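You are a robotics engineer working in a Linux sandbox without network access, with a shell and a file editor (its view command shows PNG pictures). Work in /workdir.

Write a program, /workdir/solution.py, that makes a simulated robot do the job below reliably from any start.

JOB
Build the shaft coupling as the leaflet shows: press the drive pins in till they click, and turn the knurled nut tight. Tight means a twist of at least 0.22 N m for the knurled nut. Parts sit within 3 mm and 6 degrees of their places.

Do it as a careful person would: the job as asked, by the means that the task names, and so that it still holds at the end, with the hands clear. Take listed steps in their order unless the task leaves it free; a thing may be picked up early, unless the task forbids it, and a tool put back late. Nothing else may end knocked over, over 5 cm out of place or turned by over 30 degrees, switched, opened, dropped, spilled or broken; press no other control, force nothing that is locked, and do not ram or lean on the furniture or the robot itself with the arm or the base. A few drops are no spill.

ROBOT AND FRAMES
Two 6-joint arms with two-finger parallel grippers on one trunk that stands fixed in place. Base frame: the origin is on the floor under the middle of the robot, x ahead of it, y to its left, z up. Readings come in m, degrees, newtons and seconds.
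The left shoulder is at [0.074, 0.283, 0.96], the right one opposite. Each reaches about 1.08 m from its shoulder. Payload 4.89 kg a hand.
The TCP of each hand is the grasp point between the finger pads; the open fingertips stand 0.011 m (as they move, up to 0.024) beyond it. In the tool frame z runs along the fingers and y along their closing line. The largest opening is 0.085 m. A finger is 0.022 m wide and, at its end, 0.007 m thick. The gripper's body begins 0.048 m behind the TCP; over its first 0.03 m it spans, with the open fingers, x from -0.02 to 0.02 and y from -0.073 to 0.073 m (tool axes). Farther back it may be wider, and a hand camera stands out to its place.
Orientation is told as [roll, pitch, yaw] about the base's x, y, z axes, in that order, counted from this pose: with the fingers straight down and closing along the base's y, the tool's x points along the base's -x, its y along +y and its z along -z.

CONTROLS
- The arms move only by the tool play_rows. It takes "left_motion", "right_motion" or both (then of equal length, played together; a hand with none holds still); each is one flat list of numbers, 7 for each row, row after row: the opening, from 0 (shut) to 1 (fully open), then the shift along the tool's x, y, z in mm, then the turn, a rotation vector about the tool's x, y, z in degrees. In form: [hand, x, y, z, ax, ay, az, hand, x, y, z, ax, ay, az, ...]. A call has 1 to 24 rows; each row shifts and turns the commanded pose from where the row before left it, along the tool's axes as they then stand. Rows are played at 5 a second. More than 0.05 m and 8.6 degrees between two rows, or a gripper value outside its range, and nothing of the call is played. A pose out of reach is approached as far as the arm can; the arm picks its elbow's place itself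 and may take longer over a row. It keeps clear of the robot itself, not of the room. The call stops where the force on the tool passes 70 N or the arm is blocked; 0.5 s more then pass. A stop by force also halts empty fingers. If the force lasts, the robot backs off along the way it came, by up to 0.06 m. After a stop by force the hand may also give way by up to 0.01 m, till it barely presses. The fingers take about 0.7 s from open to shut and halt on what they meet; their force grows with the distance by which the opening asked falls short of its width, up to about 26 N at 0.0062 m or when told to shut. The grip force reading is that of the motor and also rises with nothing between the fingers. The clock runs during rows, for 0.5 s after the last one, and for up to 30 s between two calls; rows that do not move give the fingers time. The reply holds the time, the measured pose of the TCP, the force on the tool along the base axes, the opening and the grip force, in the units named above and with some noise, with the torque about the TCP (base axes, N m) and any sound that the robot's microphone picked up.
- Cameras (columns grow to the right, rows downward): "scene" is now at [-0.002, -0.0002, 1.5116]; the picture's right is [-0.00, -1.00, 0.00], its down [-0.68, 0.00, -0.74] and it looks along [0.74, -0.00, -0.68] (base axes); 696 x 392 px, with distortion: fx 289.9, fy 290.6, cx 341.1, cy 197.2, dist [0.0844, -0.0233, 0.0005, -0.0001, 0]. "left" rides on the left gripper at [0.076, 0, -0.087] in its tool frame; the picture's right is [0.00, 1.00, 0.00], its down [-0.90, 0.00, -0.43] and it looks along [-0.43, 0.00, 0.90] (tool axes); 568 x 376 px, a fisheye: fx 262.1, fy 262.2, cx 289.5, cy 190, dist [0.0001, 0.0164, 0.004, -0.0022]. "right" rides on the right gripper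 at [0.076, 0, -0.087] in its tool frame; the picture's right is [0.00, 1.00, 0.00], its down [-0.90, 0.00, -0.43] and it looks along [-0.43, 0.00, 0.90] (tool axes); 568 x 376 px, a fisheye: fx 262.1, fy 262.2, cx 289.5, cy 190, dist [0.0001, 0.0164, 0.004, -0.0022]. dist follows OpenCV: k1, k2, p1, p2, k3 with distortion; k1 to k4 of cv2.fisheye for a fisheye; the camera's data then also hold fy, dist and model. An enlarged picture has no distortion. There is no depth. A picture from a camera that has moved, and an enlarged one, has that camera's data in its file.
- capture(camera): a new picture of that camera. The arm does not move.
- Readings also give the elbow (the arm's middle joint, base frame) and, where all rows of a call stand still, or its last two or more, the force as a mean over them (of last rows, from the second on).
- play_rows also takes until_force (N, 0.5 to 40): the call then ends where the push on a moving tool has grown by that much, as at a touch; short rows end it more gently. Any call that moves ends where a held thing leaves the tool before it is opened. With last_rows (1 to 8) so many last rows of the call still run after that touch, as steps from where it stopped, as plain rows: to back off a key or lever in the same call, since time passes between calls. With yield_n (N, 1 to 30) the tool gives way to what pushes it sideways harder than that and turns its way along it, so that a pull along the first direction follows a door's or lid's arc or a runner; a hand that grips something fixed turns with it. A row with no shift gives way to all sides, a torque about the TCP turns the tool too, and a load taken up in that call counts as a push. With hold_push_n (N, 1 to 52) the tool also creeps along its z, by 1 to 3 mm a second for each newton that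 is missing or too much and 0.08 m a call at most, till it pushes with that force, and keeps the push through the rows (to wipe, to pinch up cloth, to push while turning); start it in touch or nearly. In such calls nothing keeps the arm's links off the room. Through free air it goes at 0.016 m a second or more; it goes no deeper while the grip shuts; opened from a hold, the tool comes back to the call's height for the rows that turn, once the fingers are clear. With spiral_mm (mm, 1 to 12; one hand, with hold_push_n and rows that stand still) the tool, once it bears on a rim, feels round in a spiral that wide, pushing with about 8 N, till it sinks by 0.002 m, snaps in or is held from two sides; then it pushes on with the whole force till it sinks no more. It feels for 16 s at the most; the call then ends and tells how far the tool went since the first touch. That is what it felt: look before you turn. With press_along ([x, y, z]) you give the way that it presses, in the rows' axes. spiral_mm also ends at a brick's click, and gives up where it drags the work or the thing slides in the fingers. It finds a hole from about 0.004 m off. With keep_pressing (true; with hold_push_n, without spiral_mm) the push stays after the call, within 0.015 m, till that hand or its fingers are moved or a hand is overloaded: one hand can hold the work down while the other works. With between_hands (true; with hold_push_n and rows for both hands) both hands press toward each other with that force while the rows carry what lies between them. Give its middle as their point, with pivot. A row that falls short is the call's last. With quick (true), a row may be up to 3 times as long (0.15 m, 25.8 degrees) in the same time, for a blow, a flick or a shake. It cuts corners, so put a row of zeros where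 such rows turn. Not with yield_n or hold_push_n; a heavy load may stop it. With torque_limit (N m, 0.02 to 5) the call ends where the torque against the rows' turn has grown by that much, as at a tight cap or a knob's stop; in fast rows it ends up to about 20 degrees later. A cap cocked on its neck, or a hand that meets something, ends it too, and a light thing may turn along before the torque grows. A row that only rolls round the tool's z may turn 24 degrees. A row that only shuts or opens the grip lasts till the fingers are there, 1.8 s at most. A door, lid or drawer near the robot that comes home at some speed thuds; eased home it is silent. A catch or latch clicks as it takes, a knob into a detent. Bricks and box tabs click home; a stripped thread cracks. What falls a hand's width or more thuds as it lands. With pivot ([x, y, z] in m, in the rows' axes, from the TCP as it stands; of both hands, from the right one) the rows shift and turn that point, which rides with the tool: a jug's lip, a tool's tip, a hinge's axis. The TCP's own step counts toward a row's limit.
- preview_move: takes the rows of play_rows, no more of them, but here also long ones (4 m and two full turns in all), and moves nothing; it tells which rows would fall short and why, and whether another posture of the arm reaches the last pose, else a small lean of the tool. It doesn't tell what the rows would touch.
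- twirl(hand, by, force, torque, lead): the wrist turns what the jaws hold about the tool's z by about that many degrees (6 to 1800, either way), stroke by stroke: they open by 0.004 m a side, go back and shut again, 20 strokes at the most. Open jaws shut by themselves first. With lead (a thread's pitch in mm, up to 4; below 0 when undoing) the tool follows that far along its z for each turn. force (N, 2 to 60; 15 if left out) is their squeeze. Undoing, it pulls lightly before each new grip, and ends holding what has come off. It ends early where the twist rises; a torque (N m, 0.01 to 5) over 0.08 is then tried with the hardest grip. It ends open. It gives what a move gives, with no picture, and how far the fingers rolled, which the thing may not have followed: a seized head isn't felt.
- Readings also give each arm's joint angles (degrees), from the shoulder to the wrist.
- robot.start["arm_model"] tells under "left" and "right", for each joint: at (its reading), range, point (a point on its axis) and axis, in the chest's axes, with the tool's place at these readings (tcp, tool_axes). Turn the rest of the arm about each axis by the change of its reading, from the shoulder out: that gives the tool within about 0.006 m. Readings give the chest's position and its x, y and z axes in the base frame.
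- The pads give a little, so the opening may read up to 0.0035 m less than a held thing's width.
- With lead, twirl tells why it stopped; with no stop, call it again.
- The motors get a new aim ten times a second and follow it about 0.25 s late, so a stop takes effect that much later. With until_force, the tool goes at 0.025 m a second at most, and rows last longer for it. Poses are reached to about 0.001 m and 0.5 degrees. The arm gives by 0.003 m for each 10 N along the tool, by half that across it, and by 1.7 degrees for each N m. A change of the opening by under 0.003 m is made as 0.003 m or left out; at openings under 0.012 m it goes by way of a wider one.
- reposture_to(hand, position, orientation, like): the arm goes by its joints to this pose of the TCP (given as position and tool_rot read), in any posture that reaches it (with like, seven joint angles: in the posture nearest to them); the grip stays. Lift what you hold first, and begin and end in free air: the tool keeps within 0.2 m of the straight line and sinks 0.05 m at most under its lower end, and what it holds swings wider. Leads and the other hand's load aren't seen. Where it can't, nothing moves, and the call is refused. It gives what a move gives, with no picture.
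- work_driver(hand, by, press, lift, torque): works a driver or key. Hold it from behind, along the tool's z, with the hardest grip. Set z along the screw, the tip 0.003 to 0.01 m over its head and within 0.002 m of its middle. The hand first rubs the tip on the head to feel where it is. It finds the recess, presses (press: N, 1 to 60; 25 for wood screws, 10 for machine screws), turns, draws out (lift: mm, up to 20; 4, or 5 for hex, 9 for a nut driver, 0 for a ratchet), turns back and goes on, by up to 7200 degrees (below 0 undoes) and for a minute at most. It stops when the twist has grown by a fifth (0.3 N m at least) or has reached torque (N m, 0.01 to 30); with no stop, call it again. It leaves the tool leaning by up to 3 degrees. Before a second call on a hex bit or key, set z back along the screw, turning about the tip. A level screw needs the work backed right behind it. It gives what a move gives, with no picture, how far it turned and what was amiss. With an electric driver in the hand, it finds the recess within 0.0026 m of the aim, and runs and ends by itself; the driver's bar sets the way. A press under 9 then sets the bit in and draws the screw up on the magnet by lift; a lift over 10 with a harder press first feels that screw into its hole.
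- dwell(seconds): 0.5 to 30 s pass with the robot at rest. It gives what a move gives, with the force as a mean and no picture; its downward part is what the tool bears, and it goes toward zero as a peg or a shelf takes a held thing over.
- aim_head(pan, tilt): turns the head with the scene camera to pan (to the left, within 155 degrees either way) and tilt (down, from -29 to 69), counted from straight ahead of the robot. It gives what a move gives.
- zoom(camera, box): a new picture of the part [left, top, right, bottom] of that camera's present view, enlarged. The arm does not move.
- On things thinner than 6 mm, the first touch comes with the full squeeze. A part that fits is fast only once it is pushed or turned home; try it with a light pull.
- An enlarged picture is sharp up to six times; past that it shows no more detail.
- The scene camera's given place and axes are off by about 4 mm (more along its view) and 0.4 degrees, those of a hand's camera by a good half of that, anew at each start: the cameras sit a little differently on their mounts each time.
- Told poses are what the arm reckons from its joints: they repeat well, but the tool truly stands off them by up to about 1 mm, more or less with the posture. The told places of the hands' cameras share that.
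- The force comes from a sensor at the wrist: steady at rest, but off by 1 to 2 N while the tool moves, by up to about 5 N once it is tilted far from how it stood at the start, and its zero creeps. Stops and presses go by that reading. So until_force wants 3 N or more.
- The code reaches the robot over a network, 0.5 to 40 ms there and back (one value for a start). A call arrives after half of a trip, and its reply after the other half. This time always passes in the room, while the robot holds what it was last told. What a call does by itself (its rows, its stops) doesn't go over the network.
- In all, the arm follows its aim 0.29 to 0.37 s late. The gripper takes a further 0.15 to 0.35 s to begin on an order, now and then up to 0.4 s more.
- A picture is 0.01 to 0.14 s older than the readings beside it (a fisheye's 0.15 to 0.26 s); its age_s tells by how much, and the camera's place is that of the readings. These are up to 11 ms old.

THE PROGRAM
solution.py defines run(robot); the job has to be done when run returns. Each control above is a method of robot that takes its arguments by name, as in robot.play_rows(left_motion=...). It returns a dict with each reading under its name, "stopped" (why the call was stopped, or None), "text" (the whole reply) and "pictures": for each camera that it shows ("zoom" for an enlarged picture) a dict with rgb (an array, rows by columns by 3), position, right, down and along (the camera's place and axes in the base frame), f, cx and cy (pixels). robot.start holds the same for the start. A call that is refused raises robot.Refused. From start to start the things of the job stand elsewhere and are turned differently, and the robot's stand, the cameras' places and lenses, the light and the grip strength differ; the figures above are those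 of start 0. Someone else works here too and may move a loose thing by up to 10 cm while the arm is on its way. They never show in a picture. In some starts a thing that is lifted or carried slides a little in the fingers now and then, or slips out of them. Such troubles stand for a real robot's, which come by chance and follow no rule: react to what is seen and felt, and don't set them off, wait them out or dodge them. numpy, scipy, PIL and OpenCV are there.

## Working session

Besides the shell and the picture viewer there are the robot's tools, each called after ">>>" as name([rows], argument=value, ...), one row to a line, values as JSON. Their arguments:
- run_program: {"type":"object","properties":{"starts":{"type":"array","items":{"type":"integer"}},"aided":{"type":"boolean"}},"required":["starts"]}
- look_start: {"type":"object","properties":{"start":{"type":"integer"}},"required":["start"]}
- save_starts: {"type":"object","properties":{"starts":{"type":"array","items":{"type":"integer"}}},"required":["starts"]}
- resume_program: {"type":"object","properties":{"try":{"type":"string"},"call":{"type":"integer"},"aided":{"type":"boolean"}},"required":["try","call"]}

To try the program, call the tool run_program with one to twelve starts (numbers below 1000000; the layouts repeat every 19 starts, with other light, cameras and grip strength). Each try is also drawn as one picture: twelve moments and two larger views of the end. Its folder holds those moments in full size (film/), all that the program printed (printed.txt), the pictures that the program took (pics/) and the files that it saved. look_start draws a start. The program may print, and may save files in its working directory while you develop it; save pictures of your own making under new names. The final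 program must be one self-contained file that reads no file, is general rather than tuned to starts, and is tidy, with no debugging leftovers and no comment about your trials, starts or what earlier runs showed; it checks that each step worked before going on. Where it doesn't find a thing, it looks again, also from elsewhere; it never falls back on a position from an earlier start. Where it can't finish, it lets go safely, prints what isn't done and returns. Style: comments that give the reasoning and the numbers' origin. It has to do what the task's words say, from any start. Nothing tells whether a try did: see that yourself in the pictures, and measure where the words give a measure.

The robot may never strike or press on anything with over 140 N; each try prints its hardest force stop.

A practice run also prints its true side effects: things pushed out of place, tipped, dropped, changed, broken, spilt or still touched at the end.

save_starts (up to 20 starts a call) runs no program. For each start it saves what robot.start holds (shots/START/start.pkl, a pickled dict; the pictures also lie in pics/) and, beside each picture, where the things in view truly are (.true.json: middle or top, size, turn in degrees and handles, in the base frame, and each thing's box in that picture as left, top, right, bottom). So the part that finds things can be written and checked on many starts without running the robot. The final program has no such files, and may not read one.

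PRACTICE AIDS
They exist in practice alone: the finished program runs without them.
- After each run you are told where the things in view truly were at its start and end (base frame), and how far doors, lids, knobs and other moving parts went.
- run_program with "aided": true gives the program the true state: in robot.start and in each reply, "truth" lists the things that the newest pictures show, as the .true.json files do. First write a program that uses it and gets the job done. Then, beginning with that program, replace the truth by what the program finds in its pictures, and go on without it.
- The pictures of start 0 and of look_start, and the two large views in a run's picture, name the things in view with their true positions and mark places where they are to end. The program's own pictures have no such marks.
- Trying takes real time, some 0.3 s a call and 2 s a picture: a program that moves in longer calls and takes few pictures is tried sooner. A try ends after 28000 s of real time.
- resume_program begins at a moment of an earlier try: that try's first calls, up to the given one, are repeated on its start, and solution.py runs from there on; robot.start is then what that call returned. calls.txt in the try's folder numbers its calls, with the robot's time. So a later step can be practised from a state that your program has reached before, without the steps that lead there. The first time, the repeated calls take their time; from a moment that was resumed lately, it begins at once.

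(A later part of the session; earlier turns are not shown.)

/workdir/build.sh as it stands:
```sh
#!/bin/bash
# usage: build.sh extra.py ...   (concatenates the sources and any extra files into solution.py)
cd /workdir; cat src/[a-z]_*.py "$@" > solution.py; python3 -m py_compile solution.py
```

```bash
cd /workdir && cat src/b_vision.py src/d_robot.py
```

```text
# ---------------------------------------------------------------- pictures


def sample(image, pixels):
    """Bilinear look-up of an image at pixels (..., 2)."""
    flat = np.ascontiguousarray(pixels.reshape(-1, pixels.shape[-2], 2), np.float32)
    return cv2.remap(image, flat, None, cv2.INTER_LINEAR).reshape(pixels.shape[:-1] + image.shape[2:])


def stitch(overview, tiles, f):
    """Lays enlarged pictures of a camera at rest into its overview, at focal length f. Each was
    exposed by itself, so each is brought to the overview's brightness."""
    centre = np.array([overview["cx"], overview["cy"]]) * f / overview["f"]
    size = tuple(int(n * f / overview["f"]) for n in overview["rgb"].shape[1::-1])

    def spread(picture):
        scale = f / picture["f"]
        M = np.c_[scale * np.eye(2), centre - scale * np.array([picture["cx"], picture["cy"]])]
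        return cv2.warpAffine(np.float32(picture["rgb"]), M, size, borderValue=(np.nan,) * 3)

    rgb = whole = np.nan_to_num(spread(overview))
    for tile in map(spread, tiles):
        gain = np.nanmedian(((whole + 1) / (tile + 1))[::5, ::5], axis=(0, 1))
        rgb = np.where(np.isnan(tile), rgb, tile * gain)
    return dict(overview, rgb=rgb, f=f, cx=centre[0], cy=centre[1])


def shrunk(picture, f):
    """The picture at focal length f, if it is larger than that."""
    scale = min(f / picture["f"], 1.0)
    rgb = cv2.resize(np.float32(picture["rgb"]), None, fx=scale, fy=scale, interpolation=cv2.INTER_AREA)
    cx, cy = ((picture[key] + 0.5) * scale - 0.5 for key in ("cx", "cy"))
    return dict(picture, rgb=rgb, f=picture["f"] * scale, cx=cx, cy=cy)


def gradient_tensor(image):
    """(xx, xy, yy) of the gradient over all channels, and the level of the grain: most of a picture
    is plain, so its median gradient is grain."""
    gx, gy = cv2.Sobel(image, -1, 1, 0) / 8, cv2.Sobel(image, -1, 0, 1) / 8
    xx, xy, yy = (gx * gx).sum(2), (gx * gy).sum(2), (gy * gy).sum(2)
    return np.dstack([xx, xy, yy]), 4 * float(np.median(xx + yy)) + 1.5


def morph(mask, operation, pixels):
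    size = 2 * int(round(pixels / 2)) + 1
    return cv2.morphologyEx(mask.astype(np.uint8), operation, np.ones((size, size), np.uint8)) > 0


def largest_patch(mask):
    """The pixels (column, row) of the largest connected patch of a mask."""
    count, labels, stats, _ = cv2.connectedComponentsWithStats(mask.astype(np.uint8))
    if count < 2:
        return np.zeros((0, 2), int)
    return np.argwhere(labels == 1 + stats[1:, cv2.CC_STAT_AREA].argmax())[:, ::-1]


def hull(points):
    return cv2.convexHull(np.ascontiguousarray(points[:, :2], np.float32))[:, 0]


class View:
    """An enlarged (hence undistorted) picture, with its camera and its edge maps."""

    def __init__(self, picture, mount=np.eye(4), hiders=()):
        self.rgb = np.asarray(picture["rgb"], np.float32)
        self.f, self.centre = picture["f"], np.array([picture["cx"], picture["cy"]])
        axes = np.array([picture["right"], picture["down"], picture["along"]]).T
        self.told = pose(picture["position"], Rotation.from_matrix(axes).as_matrix())
        self.set_mount(mount)
        self.hiders = list(hiders)
        smooth = cv2.GaussianBlur(self.rgb, (0, 0), 1.0)
        self.tensor, self.grain = gradient_tensor(smooth)
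        # For finding things, a wider blur is taken off, which drops the soft shadows, and hue is
        # stressed: polished steel differs from the bench in hue more surely than in brightness.
        steps = (smooth - 0.6 * cv2.GaussianBlur(self.rgb, (0, 0), 4.0)) @ np.float32(3.5 * np.eye(3) - 2.5 / 3)
        tensor, grain = gradient_tensor(steps)
        xx, xy, yy = np.moveaxis(tensor, -1, 0)
        # Edges well above the grain count alike: (cos, sin) of twice their normal's angle.
        self.lines = np.dstack([xx - yy, 2 * xy]) / (xx + yy + grain + 10)[..., None]
        self.soft_lines = cv2.GaussianBlur(self.lines, (0, 0), 1.0)

    def set_mount(self, mount):
        """mount: the camera's true pose within its told one."""
        self.T = self.told @ mount
        self.eye = self.T[:3, 3]

    def project(self, points):
        local = (points - self.eye) @ self.T[:3, :3]
        return local[..., :2] / np.maximum(local[..., 2:], 1e-3) * self.f + self.centre

    def on_plane(self, pixels, height):
        way = (np.asarray(pixels, float) - self.centre) / self.f @ self.T[:3, :2].T + self.T[:3, 2]
        return self.eye + way * (height - self.eye[2]) / np.minimum(way[..., 2:], -1e-3)

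    def pixel_size(self, point):
        return float((point - self.eye) @ self.T[:3, 2]) / self.f

    def shows(self, points, hiders=(), border=4):
        pixels = self.project(points)
        seen = ((pixels > border) & (pixels < np.array(self.rgb.shape[1::-1]) - 1 - border)).all(1)
        for thing in [*self.hiders, *hiders]:
            seen[seen] = ~thing.hides(points[seen], self.eye)
        return seen

    def cover(self, things, grow=0.0):
        """The mask of what the things, grown by so much, cover in the picture."""
        mask = np.zeros(self.rgb.shape[:2], np.uint8)
        for thing in things:
            for points in thing.hulls(grow):
                # What reaches behind the camera is cut off 1 cm before it.
                depth = (points - self.eye) @ self.T[:3, 2] - 0.01
                front = depth > 0
                share = depth[front, None] / (depth[front, None] - depth[~front])
                cuts = points[front, None] + (points[~front] - points[front, None]) * share[..., None]
                if front.any():
                    pixels = self.project(np.vstack([points[front], cuts.reshape(-1, 3)]))
                    cv2.fillConvexPoly(mask, np.int32(hull(pixels).round()), 1)
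        return mask > 0

    def outline(self, parts, hiders=(), stride=1):
        """The visible edge points of the parts, the edges' normals in the picture, and weights:
        a contour always shows, a crease only where its faces are lit differently."""
        edges = []
        for part in parts:
            points, tangents, contour = part.shape.edges(apply(inverse(part.T), self.eye))
            edges.append((apply(part.T, points), tangents @ part.T[:3, :3].T, np.where(contour, 1, 0.2)))
        points, tangents, weights = (np.concatenate(e)[::stride] for e in zip(*edges))
        seen = self.shows(points, [*hiders, *parts])
        points, tangents = points[seen], tangents[seen]
        along = unit(self.project(points + 0.01 * MM * tangents) - self.project(points))
        return points, np.c_[-along[:, 1], along[:, 0]], weights[seen]

    def without(self, parts):
        """The view with the edges of these parts wiped off its maps."""
        points, normals, _ = self.outline(parts)
        view, keep = copy.copy(self), np.ones(self.rgb.shape[:2], np.uint8)
        for point, (x, y) in zip(points, normals):
            ends = self.project(point) + np.array([[-y, x], [y, -x]]) * 2 * MM / self.pixel_size(point)
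            cv2.line(keep, *(tuple(int(round(v)) for v in end) for end in ends), 0, 3)
        view.lines, view.soft_lines = self.lines * keep[..., None], self.soft_lines * keep[..., None]
        return view

    @staticmethod
    def agreement(pixels, normals, weights, lines):
        """Mean agreement, -1 to 1, of the picture's edges with the expected ones."""
        doubled = np.c_[normals[:, 0] ** 2 - normals[:, 1] ** 2, 2 * normals[:, 0] * normals[:, 1]]
        return (sample(lines, pixels) * np.float32(doubled * weights[:, None])).sum((-2, -1)) / weights.sum()

    def score(self, parts, hiders=()):
        points, normals, weights = self.outline(parts, hiders)
        return float(self.agreement(self.project(points), normals, weights, self.lines)) if len(points) > 20 else 0.0

    def search(self, parts, span, hiders=(), ways=(X, Y), tint=None):
        """(score, shift): the shift along two ways, within span, that best lays the parts' edges on
        the picture's, and, given a map of their hue (0 to 1), the parts on that hue."""
        points, normals, weights = self.outline(parts, hiders, 1 + sum(len(p.shape.points) for p in parts) // 400)
        if len(points) < 15:
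            return -1.0, np.zeros(3)
        pixels, grids = self.project(points), []
        rates = [(self.project(points + way * MM) - pixels) / MM for way in ways]
        for rate in rates:
            n = int(span * np.linalg.norm(rate, axis=1).mean() / 2) + 1  # steps of two pixels
            grids.append(np.linspace(-span, span, 2 * min(n, 45) + 1))
        shifts = np.stack(np.meshgrid(*grids), -1).reshape(-1, 2)
        moved = np.float32(pixels) + np.tensordot(np.float32(shifts), np.float32(rates), 1)
        scores = self.agreement(moved, normals, weights, self.soft_lines)
        if tint is not None:
            scores += 0.5 * sample(tint, 0.7 * moved + 0.3 * moved.mean(1, keepdims=True)).mean(1)
        return float(scores.max()), shifts[scores.argmax()] @ np.array(ways)

    def match(self, points, normals, reach):
        """For each edge point the nearest strong edge along its normal: (found, pixels)."""
        steps = np.arange(-reach, reach + 0.1, 0.5)
        pixels = self.project(points)
        xx, xy, yy = np.moveaxis(sample(self.tensor, pixels[:, None] + normals[:, None] * steps[:, None]), -1, 0)
        nx, ny = normals[:, :1], normals[:, 1:]
        power = xx * nx * nx + 2 * xy * nx * ny + yy * ny * ny
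        strength = np.sqrt(np.maximum(power, 0))
        a, b, c = strength[:, :-2], strength[:, 1:-1], strength[:, 2:]
        peak = (b > a) & (b >= c) & (power > np.maximum(self.grain, 0.7 * (xx + yy)))[:, 1:-1]
        k = np.argmax(peak * np.sqrt(b) * np.exp(-(steps[1:-1] / reach) ** 2), 1)
        a, b, c, found = (v[np.arange(len(k)), k] for v in (a, b, c, peak))
        offset = steps[k + 1] + 0.25 * (a - c) / np.minimum(a - 2 * b + c, -1e-6)
        return found, pixels + normals * offset[:, None]

    def refine(self, parts, slack, hiders=(), frame=np.eye(3), about=None):
        """The rigid motion that fits the parts' edges to the picture. slack: how far the parts may
        be off along (mm) and about (degrees) the frame's axes; 0 locks that freedom."""
        slack, total = np.asarray(slack, float), np.eye(4)
        free = np.flatnonzero(slack)
        about = parts[0].middle if about is None else about

        def motion(x):
            full = np.zeros(6)
            full[free] = x
            return shifted(turned(np.eye(4), rot(frame @ full[3:]), about), frame @ full[:3] * MM)

        x = np.zeros(len(free))
        for reach in (4, 3, 2, 2):
            points, normals, _ = self.outline([part.moved(total) for part in parts], hiders)
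            if len(points) < 20:
                break
            found, pixels = self.match(points, normals, reach)
            rest, pixels, normals = apply(inverse(total), points[found]), pixels[found], normals[found]
            x = robust_fit(lambda v: ((self.project(apply(motion(v), rest)) - pixels) * normals).sum(1),
                           x, slack[free], reach / 4)
            total = motion(x)
        return total


def robust_fit(errors, x, slack, spread):
    """Gauss-Newton with Cauchy weights on errors(x), in pixels; slack holds x near 0. Neighbouring
    edge points err together, so they are weighed as if good to 2 pixels each."""
    for _ in range(6):
        e = errors(x)
        J = np.transpose([(errors(x + 0.01 * d) - e) / 0.01 for d in np.eye(len(x))])
        weight = 0.25 / (1 + (e / spread) ** 2)
        x = x - np.linalg.solve(J.T @ (J * weight[:, None]) + np.diag(slack ** -2.0),
                                J.T @ (weight * e) + x / slack ** 2)
    return x


# ---------------------------------------------------------------- the robot

# A hand's camera in its tool frame, from the manual: columns are right, down and along.
HAND_CAMERA = pose([0.076, 0, -0.087], np.array([[0, -0.9026, -0.4305], [1, 0, 0], [0, -0.4305, 0.9026]]))


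def picture_box(camera, T, points):
    """The box round the points in a camera's own, distorted picture; T is the camera's pose."""
    local = (points - T[:3, 3]) @ T[:3, :3]
    off = np.arctan2(np.hypot(local[:, 0], local[:, 1]), local[:, 2])
    k = camera["dist"]
    if camera["model"] == "fisheye":
        r = off * (1 + sum(k[i] * off ** (2 * i + 2) for i in range(4)))
    else:
        r = np.tan(np.minimum(off, 1.0))
        r = r * (1 + k[0] * r ** 2 + k[1] * r ** 4)
    pixels = unit(local[:, :2]) * r[:, None] * camera["f"] + [camera["cx"], camera["cy"]]
    size = np.array(camera["rgb"].shape[1::-1])
    low = np.clip(pixels.min(0) - 1, 0, size - 24)
    high = np.clip(pixels.max(0) + 1, low + 24, size)
    return [int(v) for v in (*low, *high)]


def tilt_and_spin(R):
    """A tool orientation as (rotation vector that tilts it off the plumb, yaw before that)."""
    tilt = swing(-Z, R[:, 2])
    return rotvec(tilt), azimuth(-(tilt.T @ R)[:, 0])


def tool_axes(tilt, spin):
    return rot(tilt) @ rot(Z * spin) @ FINGERS_DOWN


class Arm:
    """One arm: its readings, its rows and its camera."""

    def __init__(self, cell, hand):
        self.cell, self.hand = cell, hand
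        self.kinematics = Kinematics(cell.robot.start, hand)
        self.lens = cell.robot.start["pictures"][hand]
        self.mount = np.eye(4)
        self.asked = self.opening  # the opening last ordered
        self.held, self.width = None, 0.0  # the part in the fingers, in the tool frame, and its width there
        self.parked = False

    @property
    def T(self):
        turn = Rotation.from_euler("xyz", self.cell.reading[self.hand + "_tool_rot"], degrees=True)
        return pose(self.cell.reading[self.hand + "_position"], turn.as_matrix() @ FINGERS_DOWN)

    @property
    def opening(self):
        return self.cell.reading[self.hand + "_gripper_width"]

    @property
    def joints(self):
        return self.cell.reading[self.hand + "_joint angles"]

    @property
    def force(self):
        return np.array(self.cell.reading[self.hand + "_force"])

    def play(self, rows, **options):
        """Plays rows of (shift, turn), 24 to a call; returns why it stopped, if it did."""
        grip = float(np.clip(self.asked / FULL_OPENING, 0, 1))
        for k in range(0, len(rows), 24):
            flat = [float(v) for row in rows[k:k + 24] for v in (grip, *row)]
            stopped = self.cell.call("play_rows", **{self.hand + "_motion": flat}, **options)["stopped"]
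            if stopped:
                return stopped
        return None

    def move(self, *goals, step=0.04, rest=2, **options):
        """Goes straight from pose to pose, then rests so that readings and pictures are settled."""
        T, rows = self.T, []
        for goal in goals:
            turn, shift, R = rotvec(T[:3, :3].T @ goal[:3, :3]), goal[:3, 3] - T[:3, 3], T[:3, :3]
            n = int(np.ceil(max(np.linalg.norm(shift) / step, np.linalg.norm(turn) / 8.0) - 1e-6))
            for _ in range(n):
                rows.append((*(shift @ R / n / MM), *(turn / n)))
                R = R @ rot(turn / n)
            T = goal
        return self.play(rows + [np.zeros(6)] * rest, **options)

    def settle(self, goal, within):
        """The joints stick a little, so a pose is corrected once or twice by what it reads."""
        for _ in range(2):
            miss = inverse(self.T) @ goal
            if np.linalg.norm(miss[:3, 3]) < within and np.linalg.norm(rotvec(miss[:3, :3])) < 0.6:
                break
            self.move(goal, step=0.01, rest=1)

    def grip(self, opening):
        """Orders the opening and waits until the fingers stand still."""
        self.asked = opening
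        for _ in range(3):
            before = self.opening
            if abs(before - opening) < 0.6 * MM:
                break
            self.play([np.zeros(6)])
            if abs(self.opening - before) < 0.7 * MM:
                break

    def look(self, points):
        """An enlarged picture from the hand's camera that takes in the points."""
        T = self.T
        box = picture_box(self.lens, T @ HAND_CAMERA, points)
        picture = self.cell.call("zoom", camera=self.hand, box=box)["pictures"]["zoom"]
        boxes = [Box(T @ box.T, box.half + 0.6 * MM) for box in hand_boxes(self.opening)]
        # The parts' profiles are good to about 0.2 mm; finer pixels would only make the fits brittle.
        f = np.linalg.norm(points.mean(0) - picture["position"]) / (0.2 * MM)
        view = View(shrunk(picture, f), self.mount, boxes[:12])
        view.picture = picture  # DEV
        view.tool = T  # DEV
        return view

    def way(self, start, goal):
        """Poses from start to goal. The tool spins the way round that its last joint allows."""
        ends = []
        for T in (start, goal):
            tilt, spin = tilt_and_spin(T[:3, :3])
            solved = self.kinematics.solve(T, margin=0)
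            q = solved[0] if solved else self.joints
            roughly = self.kinematics.side * (q[-1] - q[0])
            ends.append(np.r_[T[:3, 3], tilt, roughly + wrap(spin - roughly)])
        change = ends[1] - ends[0]
        n = int(max(np.linalg.norm(change[:3]) / 0.025, np.linalg.norm(change[3:]) / 7.0)) + 1
        return [pose(v[:3], tool_axes(v[3:6], v[6])) for v in np.linspace(*ends, n + 1)[1:]]
```

```bash
cd /workdir && cat src/c_bench.py
```

```text
# ---------------------------------------------------------------- the bench

USUAL_BENCH = 0.74  # a work bench's usual height; only a first guess, the hands' cameras measure it
MAT = 4 * MM  # the thickness of the mat under the base
RACK = 20 * MM  # the height of the red rack
WITHIN_REACH = Box(pose([0.7, 0, USUAL_BENCH]), [0.45, 0.9, 0])  # shoulders at x = 0.07, arms 1.08 m long
NEEDED = {"drive pin": 6, "rubber bush": 6, "spacer ring": 1, "hub flange": 1, "collared bush": 1,
          "thick washer": 1, "knurled nut": 1}  # in the leaflet's order
# Hues as (log red/green, log blue/green) less those of the bench top, which cancels the light's
# and the camera's cast; and the parts that come in each, largest first.
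HUES = {"bench": (0, 0), "grey": (0.15, 0.13), "brass": (0.46, -0.53), "rubber": (0.88, -0.66), "red": (1.2, 0.08)}
KINDS = {"rubber": ("rubber bush",), "brass": ("collared bush", "spacer ring"),
         "grey": ("hub flange", "knurled nut", "thick washer", "drive pin")}
HUE_OF = {kind: hue for hue, kinds in KINDS.items() for kind in kinds}
# The angles off upright at which a part can rest. A pin or a collared bush lies on its collar and
# one end; the plain rings are the same either way up.
LEANS = {"drive pin": (0, 95.1), "collared bush": (0, 78.5, 180), "hub flange": (0,),
         "rubber bush": (0, 90), "spacer ring": (0, 90), "thick washer": (0, 90), "knurled nut": (0, 90)}
SLANTS = {"drive pin": (30, 60, 125), "collared bush": (30, 55, 110, 150)}  # propped up; for the rest 20 and 45


def plumb_box(outline, low, high):
    """The smallest upright box round a level outline."""
    (x, y), size, angle = cv2.minAreaRect(np.float32(outline / MM))
    return Box(pose([x * MM, y * MM, (low + high) / 2], rot(Z * angle)), [*np.array(size) * MM / 2, (high - low) / 2])


def straight_edge(pixels):
    """The line, in homogeneous form, on which most of a row of pixels lie."""
    points = np.c_[pixels, np.ones(len(pixels))]
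    some = points[::len(points) // 16 + 1]
    lines = np.array([np.cross(a, b) for a, b in itertools.combinations(some, 2)])
    lines /= np.linalg.norm(lines[:, :2], axis=1, keepdims=True)
    return lines[np.minimum(np.abs(lines @ points.T), 3).sum(1).argmin()]


class Colours:
    """A picture's hue masks and its brightness, both judged against the bench top. plain masks a
    surface whose colour is the top's plus the offset."""

    def __init__(self, view, plain, offset=0.0):
        log = np.log(cv2.GaussianBlur(view.rgb, (0, 0), 1.0) + 6)
        colour = np.dstack([log[..., 0] - log[..., 1], log[..., 2] - log[..., 1], log[..., 1]])
        colour -= np.median(colour[plain][::7], axis=0) - offset
        nearest = np.argmin([(colour[..., 0] - r) ** 2 + (colour[..., 1] - b) ** 2 for r, b in HUES.values()], 0)
        self.hue = {name: nearest == k for k, name in enumerate(HUES)}
        # Where a warm hue meets the green top, they blend into a grey fringe.
        self.hue["grey"] &= ~morph(nearest > 1, cv2.MORPH_DILATE, 7)
        self.colour, self.brightness = colour, colour[..., 2]


class Bench:
    """What is known of the bench: its furniture, the coupling so far, and the loose parts."""

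    def __init__(self, view):
        self.height = USUAL_BENCH
        self.fitted, self.free_seats, self.loose, self.strange = [], [], [], []
        self.map_furniture(view)
        guesses = [Part("base", pose(self.mat.middle + Z * (MAT / 2 - SHAPES["base"].foot), rot(Z * yaw)))
                   for yaw in range(0, 60, 10)]
        _, shift, base = max(((*view.search([guess], 0.035), guess) for guess in guesses), key=lambda found: found[0])
        base = base.moved(pose(shift))
        self.base = base.moved(view.refine([base], (5, 5, 0, 0, 0, 5)))
        if view.score([self.base]) < 0.3:
            raise Unfinished("the base flange is not to be seen")

    def map_furniture(self, view):
        """Outlines the top, the mat, the rack and the leaflet in a picture of the whole bench."""
        colours = Colours(view, view.cover([Box(pose([0.8, 0, self.height]), [0.2, 0.5, 0])]))
        top = hull(largest_patch(morph(colours.hue["bench"], cv2.MORPH_OPEN, 15)))
        self.top = plumb_box(view.on_plane(top, self.height)[:, :2], self.height - 0.03, self.height)
        on_top = view.cover([self.face()])

        def footprint(mask, height):
            # A block's footprint lies under its picture both at its foot's level and at its top's.
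            patch = largest_patch(morph(morph(mask & on_top, cv2.MORPH_CLOSE, 25), cv2.MORPH_OPEN, 51))
            if not len(patch):
                raise Unfinished("the bench does not look as the leaflet's job needs it")
            low, high = (hull(view.on_plane(hull(patch), self.height + h) / MM) for h in (0, height))
            return plumb_box(cv2.intersectConvexConvex(low, high)[1][:, 0] * MM, self.height, self.height + height)

        self.mat = footprint(colours.hue["grey"] & (colours.brightness < -0.4), MAT)
        self.mat_colour = np.median(colours.colour[view.cover([self.mat]) & (colours.brightness < -0.4)], axis=0)
        self.rack = footprint(colours.hue["red"], RACK)
        self.leaflet = self.find_leaflet(view, colours)

    def find_leaflet(self, view, colours):
        """The bright card stands on its lower edge; its upper edge, as long, gives its lean."""
        above = view.cover([Box(shifted(self.top.T, 0.2 * Z), self.top.half * [1, 0.9, 12])])
        white = colours.brightness > np.percentile(colours.brightness[above], 97) - 0.15
        patch = largest_patch(morph(white & above, cv2.MORPH_CLOSE, 9))
        sides = []
        for k, way in ((1, -1), (0, 1), (1, 1), (0, -1)):  # lower, left, upper and right side
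            ordered = patch[np.argsort(way * patch[:, k])]
            sides.append(straight_edge(ordered[np.unique(ordered[:, 1 - k], return_index=True)[1]]))
        corners = np.cross(sides, np.roll(sides, 1, 0))
        corners = corners[:, :2] / corners[:, 2:]
        feet = view.on_plane(corners[:2], self.height)
        along = unit(feet[1] - feet[0])
        ways = np.array([np.cross(along, Z), Z])
        up = least_squares(lambda v: (view.project(feet + v @ ways) - corners[:1:-1]).ravel(), [0.1, 0.3]).x @ ways
        R = np.array([np.cross(along, unit(up)), along, unit(up)]).T
        half = [5 * MM, gap(*feet) / 2 + 3 * MM, np.linalg.norm(up) / 2 + 3 * MM]
        return Box(pose(feet.mean(0) + up / 2 + R[:, 0] * 4 * MM, R), half)

    def face(self):
        """The top's face, short of its rim."""
        return Box(shifted(self.top.T, Z * self.top.half[2]), self.top.half * [1, 1, 0] - [0.02, 0.02, 0])

    def coupling(self):
        return [self.base, *self.fitted]

    def move_coupling(self, T):
        for part in self.coupling() + self.free_seats:
            part.T = T @ part.T

    def seats(self, kind):
        """The places on the coupling that are free for a part of that kind."""
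        return [seat for seat in self.free_seats if seat.kind == kind]

    def fit_in(self, part, seat):
        self.free_seats.remove(seat)
        self.fitted.append(part)

    def things(self, but=()):
        """All that stands on the bench."""
        everything = [self.mat, self.rack, self.leaflet, *self.coupling(), *self.loose, *self.strange]
        return [thing for thing in everything if thing not in but]

    def level(self, point):
        """The height on which a part would rest there."""
        for block in (self.rack, self.mat):
            if block.distance(np.array([*point[:2], block.middle[2]])) <= 0:
                return block.middle[2] + block.half[2]
        return self.height

    def resting(self, kind, lean, yaw, point):
        """A part at rest with its middle over the point."""
        part = Part(kind, pose(R=rot(Z * yaw) @ rot(Y * lean)))
        return part.moved(pose([*(point - part.middle)[:2], self.level(point) - part.lowest()]))

    def survey(self, view):
        """Brings the loose parts up to date with all that the view shows."""
        region = view.cover([self.face()]) & view.cover([WITHIN_REACH])
        region &= ~view.cover([*view.hiders, self.leaflet], 4 * MM)
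        bare = region & ~view.cover([self.rack, *self.coupling(), *self.loose], 2 * MM)
        top, mat = bare & ~view.cover([self.mat]), bare & view.cover([self.mat])
        if bare.sum() < 2000:
            return
        colours = Colours(view, top) if top.sum() > 0.25 * mat.sum() else Colours(view, mat, self.mat_colour)
        # Grey on the dark mat counts only where it is brighter than the mat, or darker than a shadow.
        contrast = colours.brightness - (np.median(colours.brightness[mat]) if mat.sum() > 500 else self.mat_colour[2])
        colours.hue["grey"] &= ~view.cover([self.mat], 4 * MM) | (contrast > 0.3) | (contrast < -0.45)
        doubtful = []
        for part in list(self.loose):
            if not part.perched and view.shows(part.skin(), self.things(but=[part, self.mat])).mean() > 0.7:
                self.loose.remove(part)
                merit, again = self.fit(view, colours, [part], 9 * MM)
                self.loose += [again] if merit > 0.95 else []
                doubtful += [again] if 0.6 < merit <= 0.95 else []
        self.strange = [thing for thing in self.strange if not view.shows(thing.middle[None], border=30)[0]]
        for hue, kinds in KINDS.items():
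            known = self.fitted + self.loose + [self.base] * (hue == "grey")
            self.discover(view, colours, kinds, colours.hue[hue] & region & ~view.cover(known, 3.5 * MM))
        self.loose += [part for part in doubtful if clearance(part.skin(), self.loose) > 0]

    def discover(self, view, colours, kinds, mask):
        """Explains patch after patch of the mask by one of the kinds; the rest are strange things."""
        scale = view.pixel_size(view.on_plane(np.array(mask.shape[::-1]) / 2, self.height))
        mask = morph(morph(mask, cv2.MORPH_OPEN, 2.5 * MM / scale), cv2.MORPH_CLOSE, 6 * MM / scale)
        while len(patch := largest_patch(mask)):
            spot = view.on_plane(patch.mean(0), self.height)
            area, width = len(patch) * view.pixel_size(spot) ** 2, np.ptp(patch, axis=0).max() * view.pixel_size(spot)
            if area < 110 * MM ** 2:  # a third of a pin
                return
            best, found = 0.75, None
            for toppled, kind in itertools.product((False, True), kinds):
                # A patch holds a fifth of a part at the least, and a few of them at the most.
                size = 2 * SHAPES[kind].radius * max(SHAPES[kind].top, SHAPES[kind].radius)
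                if 0.2 < area / size < 6 and not (toppled and best > 1.2):
                    guesses = [self.resting(kind, lean, yaw, spot) for lean in LEANS[kind] if (lean > 0) == toppled
                               for yaw in self.yaws(kind, lean)]
                    guesses = [g.moved(pose(view.on_plane(patch.mean(0), g.middle[2]) - g.middle)) for g in guesses]
                    merit, part = self.fit(view, colours, guesses, width / 2, patch)
                    merit -= 0.2 * (toppled and kind != "drive pin")  # only pins topple easily
                    if merit > best:
                        best, found = merit, part
            if found:
                self.loose.append(found)
                mask &= ~view.cover([found], 3.5 * MM)
                continue
            mask[patch[:, 1], patch[:, 0]] = False
            box = plumb_box(view.on_plane(hull(patch), self.height + 5 * MM)[:, :2], self.height, self.height + 0.02)
            # It is neither a fringe, nor furniture, nor on the coupling, where a hunt sees better.
            if box.half.min() > 4 * MM and box.radius < 0.1 and gap(box.middle, self.base.foot) > self.base.shape.radius:
                self.strange.append(box)

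    @staticmethod
    def yaws(kind, lean):
        if kind == "hub flange" and not lean:
            return range(0, 60, 10)
        if lean == 90:  # either end of a ring may count as its top; the nearer one is easier to reach
            return range(90, 270, 15)
        return range(0, 360 if lean % 180 else 1, 15)

    def fit(self, view, colours, guesses, span, patch=None):
        """(merit, part) for the guess that fits best within span, or (0, None). The merit adds the
        agreement of the edges to how well the part and the patch of its hue cover each other."""
        best, found = 0, None
        if not guesses:
            return best, found
        kind, near = guesses[0].kind, guesses[0].middle
        others = [thing for thing in self.things(but=[self.mat]) if gap(thing.middle, near) < thing.radius + 0.1]
        hue = colours.hue[HUE_OF[kind]]
        tint = np.float32(hue)
        searched = sorted(((*view.search([g], span, others, tint=tint), g) for g in guesses), key=lambda s: -s[0])
        for _, shift, part in searched[:3]:
            part = part.moved(pose(shift))
            # If the search ended on another level, the part stands elsewhere on the line of sight.
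            height = part.middle[2] + self.level(part.middle) - part.lowest()
            part = part.moved(pose(view.on_plane(view.project(part.middle), height) - part.middle))
            turn = 8 if abs(part.axis[2]) < 0.9 or len(part.shape.holes) else 0
            part = part.moved(view.refine([part], (4, 4, 0, 0, 0, turn), others))
            covered = view.cover([part])
            if not covered.any() or clearance(part.skin(), [t for t in others if isinstance(t, Part)]) < -3 * MM:
                continue
            edges, fill = view.score([part], others), hue[covered].mean()
            # Of the grey parts only the washer is black, though it may catch the light.
            black = np.median(colours.brightness[covered]) < -0.75
            if HUE_OF[kind] == "grey" and black != (kind == "thick washer"):
                edges -= 0.35 if black else 0.17
            share = 1 if patch is None else covered[patch[:, 1], patch[:, 0]].mean()
            if DEBUG: print("   ", part.kind, part.middle.round(3), part.axis.round(2), "edges %.2f fill %.2f share %.2f" % (edges, fill, share))  # DEV
            if edges > 0.2 and share > 0.2 and edges + fill * share > best:
                best, found = edges + fill * share, part
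        return best, found

    def hunt(self, view, kind, point, span):
        """Looks near the point for a part in any pose: one that has fallen on or against something."""
        heights = {self.level(point)}
        if gap(point, self.base.foot) < span + self.base.shape.radius:
            # The base's face, and from the first bush on the level of the bushes' tops and the hub's face.
            heights |= {self.base.foot[2], self.base.foot[2] + 0.024 * (len(self.fitted) > 6)}
        rest, guesses = view.without(self.coupling() + self.loose), []
        for lean, height in itertools.product(LEANS[kind] + SLANTS.get(kind, (20, 45)), heights):
            parts = [self.resting(kind, lean, yaw, point) for yaw in self.yaws(kind, lean)]
            parts = [part.moved(pose(Z * (height - part.lowest()))) for part in parts]
            searched = sorted(((*rest.search([part], span), part) for part in parts), key=lambda s: -s[0])
            guesses += [(part.moved(pose(shift)), 0.06 * (lean not in LEANS[kind])) for _, shift, part in searched[:4]]
        for seat in self.seats(kind):  # it may also hang on its way on to a seat
            if gap(seat.foot, point) < span:
                guesses += [(seat.moved(pose(Z * height * MM)), 0) for height in (5, 10, 16, 22)]
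        self.perch(view, guesses)

    def perch(self, view, guesses):
        """Fits each (part, handicap) in all six freedoms, and takes the best for a perched part."""
        things, rest = self.things(but=[self.mat, *self.strange]), view.without(self.coupling() + self.loose)
        best, found = 0.33, None
        for part, handicap in guesses:
            for span in (5 * MM, 2 * MM):
                part = part.moved(pose(rest.search([part], span, things)[1]))
                part = part.moved(view.refine([part], (3, 3, 3, 8, 8, 8), things))
            # Edges that known parts explain count half, and a part that is mostly hidden proves little.
            score = (view.score([part], things) + rest.score([part], things)) / 2
            score = score * min(1, view.shows(part.skin(), things).mean() / 0.7) - handicap
            # Nothing sinks deeper into another thing than a pin's collar does into a hole.
            if score > best and clearance(part.skin(), things) > -4.5 * MM and part.lowest() > self.height - 3 * MM:
                best, found = score, part
        if DEBUG and found: print("   hunt", found.kind, "%.2f" % best, found.middle.round(3), found.axis.round(2))  # DEV
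        if found:
            self.strange = [thing for thing in self.strange if clearance(found.skin(), [thing]) > 5 * MM]
            R = rot(Z * azimuth(found.axis)) @ rot(Y * np.degrees(np.arccos(np.clip(found.axis[2], -1, 1))))
            self.loose.append(Part(found.kind, found.T if len(found.shape.holes) else pose(found.foot, R), perched=True))
DEBUG = False  # DEV
```

```bash
cd /workdir && cat src/e_planner.py; cat dev/debug.py; cat dev/summary.py
```

```text
# ---------------------------------------------------------------- planning

Step = namedtuple("Step", "width floor squeeze seat entry short")
# For each part, in mm. width: where it is gripped. floor: the height on it that the fingertips stay
# above (clear of the bench, of a pin's collar, of the pins that come up through the hub).
# squeeze: the opening asked; all but the soft bush, which must stay round, get the full grip.
# seat: where its foot ends, over the base's face. entry: how far above that it first meets a close
# fit. short: how far above its seat it may be let go, to slide the rest.
STEPS = {kind: Step(*np.array(numbers) * MM) for kind, numbers in {
    "drive pin": (12, 18, 0, -12, 12, 0),
    "rubber bush": (22, 4, 19.8, 4, 24, 12),
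    "spacer ring": (38, 2, 0, 0, 52, 32),
    "hub flange": (48, 20, 0, 10, 16, 4),
    "collared bush": (40, 27, 0, 16, 36, 12),
    "thick washer": (36, 2, 0, 54, 21, 8),
    "knurled nut": (33.4, 4, 0, 63.5, 12, 0)}.items()}
RELEASE_PLAY = 5 * MM  # by how much the fingers open to let go
# Tilts of the tool against the part's axis, about the closing line; below 0 the camera is on top.
# Far parts need them for reach, lying parts to be stood up.
TILTS = (0, -10, 10, -20, 20, -30, 30, -40, -50, -60, -70, -80, 60, 70, 80, -95, 95, -110, 110, -125, 125)
Plan = namedtuple("Plan", "cost arm part tilt T width places")


def is_lying(part):
    return abs(part.axis[2]) < 0.7


def is_askew(part):
    """A perched part that does not stand upright is first set down on the bench, gripped anyhow."""
    return part.perched and part.axis[2] < 0.95 and not len(part.shape.holes)


def holds(part, tilt):
    """[(tool pose, width)] for gripping a part at that tilt. A tilted pad (22 mm wide) meets the
    part near its lower corner; on a lying part that must stay off the bench."""
    if is_askew(part):
        return [rough_hold(part, tilt, heading(azimuth(part.axis) + yaw)) for yaw in range(0, 360, 15) if abs(tilt) < 45]
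    step, sin, cos = STEPS[part.kind], abs(np.sin(np.radians(tilt))), abs(np.cos(np.radians(tilt)))
    width, height = step.width, step.floor + 11 * MM * sin
    if abs(tilt) > 90 and part.kind == "collared bush":  # from its foot's side it is taken by the body
        width, height = 28 * MM, (28 - 11 * sin) * MM
    elif abs(tilt) > 90:  # from the foot's side the pad passes over a pin's collar
        height += 13 * MM * cos / sin
    past_axis, spins = max(5, (11 + min(6, 0.4 * abs(tilt))) * cos) * MM, range(0, 360, 15)
    if is_lying(part):  # the closing line is level
        past_axis, spins = min(past_axis, width / 2 - 1.5 * MM), [180 * (tilt < 0)]
    tips = np.array([np.sign(tilt) * (past_axis - 11 * MM * cos), 0, height])
    R = rot(Y * -tilt) @ FINGERS_DOWN
    grip = pose(tips - R[:, 2] * tip_reach(width), R)
    return [(part.T @ pose(R=rot(Z * spin)) @ grip, width) for spin in spins]


def rough_hold(part, tilt, closing):
    """A grip from above across the part's outline, with the pads' lower corner a little under its middle."""
    across = rot(closing * tilt) @ np.cross(closing, -Z)
    R = np.array([across, closing, np.cross(across, closing)]).T
    outline = (np.vstack(part.hulls()) - part.middle) @ R
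    span = outline[np.abs(outline[:, 0]) < 15 * MM, 1]
    depth = 0.45 * (part.middle[2] - part.lowest()) - 11 * MM * abs(across[2])
    tips = part.middle + closing * (span.max() + span.min()) / 2 - depth * Z
    return pose(tips - R[:, 2] * tip_reach(np.ptp(span)), R), np.ptp(span)


def play(part):
    """By how much the fingers stand wider than a part that they come down on."""
    return RELEASE_PLAY if part.perched else 12 * MM


class Planner:
    """Chooses grips, places and ways that the arms reach and that keep clear of everything."""

    def __init__(self, bench, arms):
        self.bench, self.arms = bench, arms

    def crowding(self, arm, T, opening, things, least=1.2 * MM, load=None, margin=1.0):
        """The cost of a tool pose: 0 with room to spare, infinite where it is out of reach or too
        close. The wrist's housings are balls of 60 mm radius."""
        solved = arm.kinematics.solve(T, margin)
        if not solved:
            return np.inf
        fine, coarse = HandModel.points(opening)
        fine = fine if load is None else np.vstack([fine, load.skin()])
        cost = 0.0
        for points, need in ((solved[1], 0.08), (apply(T, fine), least), (apply(T, coarse), max(least, min(least + 4 * MM, 7 * MM)))):
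            ample = need + 10 * MM
            gaps = np.r_[points[:, 2].min() - self.bench.height, distances(points, things, ample)]
            if gaps.min() < need:
                return np.inf
            cost += ((np.maximum(ample - gaps, 0) / (ample - need)) ** 2).sum()
        return cost

    def hover(self, arm, T, things):
        """A pose over T, 5 cm up if that will do, at which the hand may open wide and look; or None."""
        for rise in (0.05, 0.075, 0.1, 0.035):
            if self.crowding(arm, shifted(T, rise * Z), FULL_OPENING, things, 8 * MM, margin=0.6) < np.inf:
                return shifted(T, rise * Z)
        return None

    @staticmethod
    def detour(arm, T):
        """A small cost for turning the wrist far from where it is or near to its stop, and for
        stretching the elbow."""
        _, _, elbow, _, _, last = arm.kinematics.solve(T)[0]
        return abs(last - arm.joints[-1]) / 400 + max(abs(last) - 130, 0) / 100 + max(40 - elbow, 0) / 15

    def best_pick(self, arm, part, tilt):
        """(cost, tool pose, width) for gripping a loose part at that tilt."""
        things, options = self.bench.things(but=[part]), []
        least = (-0.5 if part.perched else 1.2) * MM  # to free a perched part, the fingers may graze what it rests on
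        for T, width in holds(part, tilt):
            if (cost := self.crowding(arm, T, width + play(part), things, least)) < np.inf:
                options.append((cost + self.detour(arm, T) + 200 * width * is_askew(part), T, width))
        for cost, T, width in sorted(options, key=lambda option: option[0]):
            if self.crowding(arm, shifted(T, 0.02 * Z), width + play(part), things, least) < np.inf:
                if self.hover(arm, T, things) is not None:
                    return cost, T, width
        return np.inf, None, 0.0

    def approach(self, place):
        """How far over its place a part is brought in: 15 mm over the top of what it goes on to."""
        if place not in self.bench.seats(place.kind):
            return 0.03
        on_shaft = gap(place.foot, self.bench.base.foot) < HOLE_CIRCLE / 2
        step = STEPS[place.kind]
        return 15 * MM + (SHAPES["base"].top - step.seat if on_shaft else step.entry)

    def best_place(self, arm, held, width, places, but=()):
        """(cost, place, tool pose there, how far short of it to let go) for a part in the tool frame."""
        step, things = STEPS[held.kind], self.bench.things(but)
        options = []
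        for place in places:
            seat = place in self.bench.seats(held.kind)
            if clearance(place.skin(), [part for part in self.bench.loose if part.perched and part not in but]) < 0:
                continue
            # The wrist turns the nut about the tool's own axis, so it has to be held on that.
            if seat and held.kind == "knurled nut" and (gap(held.foot, Z) > 1.8 * MM or held.axis[2] > -0.998):
                continue
            if is_lying(place) and abs(held.axis[1]) < 0.1:  # the closing line is to be level
                spins = [side - azimuth(held.T[1, :3]) for side in (-90, 90)]
            else:
                spins = range(0, 360, 60 if seat and len(held.shape.holes) else 15)
            for spin in spins:
                T = place.T @ pose(R=rot(Z * spin)) @ inverse(held.T)
                if arm.kinematics.solve(shifted(T, self.approach(place) * Z)) and arm.kinematics.solve(T):
                    shorts = np.arange(0, step.short * seat + MM, 4 * MM)
                    cost, short = min((self.crowding(arm, shifted(T, short * Z), width + RELEASE_PLAY, things)
                                       + short / 0.004, short) for short in shorts)
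                    if cost < np.inf:  # the shaft should not stand between the camera and the part
                        eye = apply(T, HAND_CAMERA[:3, 3]) + self.approach(place) * Z
                        hidden = self.bench.base.hides(place.skin()[::3] + self.approach(place) * Z, eye).mean()
                        options.append((cost + self.detour(arm, T) + 6 * hidden, place, T, short))
        for cost, place, T, short in sorted(options, key=lambda option: option[0]):
            over = shifted(T, self.approach(place) * Z)
            if self.crowding(arm, over, width, things, 6 * MM, held) < np.inf:
                if self.hover(arm, T, things + [place]) is not None:
                    return cost, place, T, short
        return np.inf, None, None, 0

    def plan(self, part, places, arms=None, tilts=TILTS):
        """The cheapest way to take the part to one of the places in one grip, or None."""
        best = None
        for tilt, arm in itertools.product(tilts, arms or self.arms):
            price = abs(tilt) / 12 + 0.6 * arm.parked
            if best and price >= best.cost:
                continue
            cost, T, width = self.best_pick(arm, part, tilt)
            if T is not None:
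                cost += price + self.best_place(arm, part.moved(inverse(T)), width, places, [part])[0]
                if cost < (best.cost if best else np.inf):
                    best = Plan(cost, arm, part, tilt, T, width, places)
        return best

    def choose(self, kind):
        """The next move for a part of that kind. One that lies on the work goes first, then the one
        that needs the most tilt, while it has the choice of seats; one that no grip gets to a seat is
        first set down nearer."""
        parts, seats = [part for part in self.bench.loose if part.kind == kind], self.bench.seats(kind)

        @functools.cache
        def tilt_needed(part):
            return next((abs(tilt) for tilt in TILTS for arm in self.arms
                         if self.best_pick(arm, part, tilt)[1] is not None), -1)

        parts.sort(key=lambda part: (not part.perched, -tilt_needed(part), -part.middle[1]))
        for part in parts:
            if tilt_needed(part) >= 0:
                for places in [seats] * (not is_askew(part)) + self.spots(part):
                    if plan := self.plan(part, places):
                        return plan
        return None

    def spots(self, part):
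        """Free places on the bench from which the part can go on, upright ones first: close to the
        arm that is nearer to the base, and, if it is laid down, with its top toward that arm."""
        bench = self.bench
        root = min((arm.kinematics.root for arm in self.arms), key=lambda root: gap(root, bench.base.foot))
        grid = np.array([(x, y, bench.height) for x in np.arange(0.55, 0.9, 0.015) for y in np.arange(-0.5, 0.5, 0.015)])
        room = np.min([thing.distance(grid + 3 * MM * Z) for thing in bench.things(but=[part])], 0) - part.shape.radius
        face = bench.face()
        inside = (np.abs((grid - face.middle) @ face.T[:3, :2]) < face.half[:2] - 0.025 - part.shape.radius).all(1)
        reach = np.linalg.norm((grid - root)[:, :2], axis=1)
        worth = np.minimum(room, 0.06) - 0.05 * np.linalg.norm(grid - part.middle, axis=1) - 0.1 * np.maximum(reach - 0.75, 0)
        worth[~inside | (room < 0.025) | (reach > 0.86) | (np.linalg.norm(grid - part.middle, axis=1) < 0.03)] = -np.inf
        points = []
        while len(points) < 4 and worth.max() > -np.inf:
            points.append(grid[worth.argmax()])
            worth[np.linalg.norm(grid - points[-1], axis=1) < 0.1] = -np.inf
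        return [[bench.resting(part.kind, lean, azimuth(root - point) + yaw, point) for yaw in yaws]
                for lean, yaws in zip(LEANS[part.kind], ([0], [0, -60, 60])) for point in points]

    def viewpoint(self, arm, point, distance, spin):
        """A tool pose from which the hand's camera sees the point, or None. At spin 0 the camera is
        on the robot's side of the hand."""
        toward = azimuth(arm.kinematics.root - point)
        for tilt in range(0, 60, 10):
            R = tool_axes(tilt * heading(toward + 90), spin + toward - 180)
            T = pose(point - distance * R[:, 2], R)
            if self.crowding(arm, T, FULL_OPENING, self.bench.things(), 0.02) < np.inf:
                return T
        return None

    def route(self, arm, goal, room=0.02):
        """Poses from where the tool is to the goal, by way of a corner at either end: as low as is
        clear, so that a part that slips does not fall far, and drawn back toward the shoulder or
        aside where reach or the leaflet call for it. None if there is no such way."""
        ends, things = (arm.T, goal), self.bench.things()
        low = min(end[2, 3] for end in ends)

        def corner(k, rise, aside):
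            outward = rot(Z * azimuth(ends[k][:3, 3] - arm.kinematics.root))
            return shifted(ends[k], Z * max(low + rise - ends[k][2, 3], 0) + outward @ [*aside, 0])

        def is_clear(T):
            # Next to its ends, which were checked before, a way may have less room.
            away = min(np.linalg.norm(T[:3, 3] - end[:3, 3]) for end in ends)
            least = min(room, 0.15 * room + 0.25 * away)
            return away < 3 * MM or self.crowding(arm, T, arm.opening, things, least, arm.held, margin=0.5) < np.inf

        @functools.cache
        def leg(a, b):
            poses = arm.way(corner(*a), corner(*b))
            return poses if all(map(is_clear, poses)) else []

        asides = (0, 0), (-0.04, 0), (-0.08, 0), (-0.04, 0.06), (-0.04, -0.06), (-0.2, 0)
        choices = itertools.product((0, 0.03, 0.06, 0.1, 0.16), asides, asides)
        for rise, first, last in sorted(choices, key=lambda c: c[0] + 2 * (np.hypot(*c[1]) + np.hypot(*c[2]))):
            stops = (0, 0, (0, 0)), (0, rise, first), (1, rise, last), (1, 0, (0, 0))
            if leg(*stops[:2]) and leg(*stops[2:]) and leg(*stops[1:3]):
                return [T for pair in zip(stops, stops[1:]) for T in leg(*pair)]
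        return self.route(arm, goal, 6 * MM) if room > 6 * MM else None


import os, time, pickle
np.set_printoptions(suppress=True, linewidth=200)
_dev = {'n': 0, 'calls': 0, 'clock': 0}
def dbg(*a):
    with open('log.txt', 'a') as f: print('[%d %.0fs]' % (_dev['calls'], _dev['clock']), *a, file=f)
def dev_call(job, control, args, reply):
    if not _dev['calls']: pickle.dump(job.robot.start, open('start.pkl', 'wb'))
    if 'spiral_mm' in args or control == 'twirl': open('texts.txt', 'a').write('[%d] %s\n\n' % (_dev['calls'] + 1, reply['text']))
    _dev['calls'] += 1; _dev['clock'] = reply.get('clock', _dev['clock'])
    h = [l for l in reply['text'].splitlines() if l.startswith('heard')]
    if [l for l in h if l != 'heard: snap' or 'hold_push_n' not in args] or (reply.get('stopped') and 'as much as was asked' not in reply['stopped'] and 'it sank' not in reply['stopped'] and control != 'twirl') or 'short' in reply['text']:
        dbg('   *', control, (reply.get('stopped') or '')[:110], h, [l[-60:] for l in reply['text'].splitlines() if 'short' in l])
    if control == 'zoom': _dev['pic'] = reply['pictures']['zoom']
def dev_truth(job, part):
    ts = [t for t in job.reading.get('truth') or [] if t['name'] == part.kind]
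    if not ts: return ''
    t = min(ts, key=lambda t: gap(t['centre'], part.middle)); return 'err', ((part.middle - t['centre']) / MM).round(1)
def dev_view(job, v, name, arm=None):
    b = job.bench; im = np.uint8(np.clip(v.rgb[..., ::-1], 0, 255)).copy()
    held = [arm.held.moved(arm.T)] if arm and arm.held else []
    for p in b.coupling() + b.loose + held:
        if not v.shows(p.skin()).any(): continue
        pts = v.outline([p], [t for t in b.things(but=[p, b.mat]) + held if t is not p and gap(t.middle, p.middle) < .15])[0]
        for u in v.project(pts): cv2.circle(im, tuple(int(k) for k in u.round()), 0, (255, 0, 255) if p in held else (0, 255, 255), -1)
    for t in [b.mat, b.rack, b.leaflet] + b.strange:
        cv2.polylines(im, [np.int32(hull(np.clip(v.project(t.hulls()[0]), -1e4, 1e4)))], True, (0, 0, 255) if t in b.strange else (255, 255, 0))
    cv2.putText(im, '%d %s' % (_dev['calls'], name), (5, 18), 0, .6, (255, 255, 255), 2)
    cv2.imwrite('v%04d_%s.jpg' % (_dev['calls'], name), im)
    if name in ('scene', 'around', 'find'): dbg(name, [sum(p.kind == k for p in b.loose) for k in NEEDED], [(p.kind, p.middle.round(3), p.axis.round(2)) for p in b.loose if p.perched or abs(p.axis[2]) < .9], 'strange', [s.middle.round(2) for s in b.strange])
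    state = dict(base=b.base.T, fitted=[(p.kind, p.T) for p in b.fitted], loose=[(p.kind, p.T) for p in b.loose], seats=[(p.kind, p.T) for p in b.free_seats], height=b.height, mat_colour=b.mat_colour, perched=[p.perched for p in b.loose], truth=job.reading.get('truth'),
                 boxes={k: (getattr(b, k).T, getattr(b, k).half) for k in ('mat', 'rack', 'leaflet', 'top')}, mounts=[a.mount for a in job.arms], shift=job.scene_shift,
                 reading={k: x for k, x in job.reading.items() if k not in ('pictures', 'truth')}, held=[(p.kind, p.T) for p in held], T=v.T, told=v.told, f=v.f, centre=v.centre,
                 hiders=[(h.T, h.half) for h in v.hiders if isinstance(h, Box)], png=cv2.imencode('.png', np.uint8(np.clip(v.rgb, 0, 255)))[1], parked=[a.parked for a in job.arms])
    pickle.dump(state, open('s%04d_%s.pkl' % (_dev['calls'], name), 'wb'))
import sys,glob,re,os
# usage: summary.py RUNNUMBER [full]: anomalies of each try
for d in sorted(glob.glob('/workdir/runs/%03d_*'%int(sys.argv[1])),key=lambda d:int(d.split('start')[-1])):
    L=open(d+'/log.txt').read().splitlines() if os.path.exists(d+'/log.txt') else []
    n=int(d.split('start')[-1]); print('#####',os.path.basename(d),'layout',n%19,L[-1].split(']')[0] if L else '',open(d+'/printed.txt').read().strip()[-300:].replace('\n',' | '))
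    last=''
    for l in L:
        w=(l.split('] ',1)+['lowered'])[1]; odd=False
        if w.startswith('=='): last=l; odd='SPOT' in w or abs(int(re.search(r'tilt (-?\d+)',w)[1]))>30
        elif w.startswith('coupling'): odd=float(w.split()[1])<.45
        elif w.startswith('held ') and 'not' not in w:
            v=[abs(float(x)) for x in re.findall(r'-?\d+\.\d*',w)]; odd=v[0]<.45 or max(v[1:])>2
        elif w.startswith('sight'): odd=float(w.split()[1])<.42
        elif w.startswith('inspect'):
            v=[abs(float(x)) for x in re.findall(r'-?\d+\.\d*',w)]; odd=v[0]<.45 or max(v[1:])>1.3
        elif w.startswith('pressed'): odd='snap' not in w or 'True' in w
        elif w.startswith('twirl'): odd='None' not in w and 'torque asked' not in w
        elif w.startswith(('lowered','gripped','calibrated','touch')): odd=False
        elif w.startswith('scene'): odd='[6, 6, 1, 1, 1, 1, 1] [] strange []' not in w
        else: odd=True
        if odd:
            if last and last!=l: print('  ',last[:60])
            last=''; print('    ',re.sub(r'array|  +',' ',l)[:200])
```

```bash
cd /workdir && ./build.sh dev/debug.py && df -h . | tail -1 && du -sh runs
```

```text
/dev/vda        252G  3.5G   78G   5% /
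2.0G	runs
```

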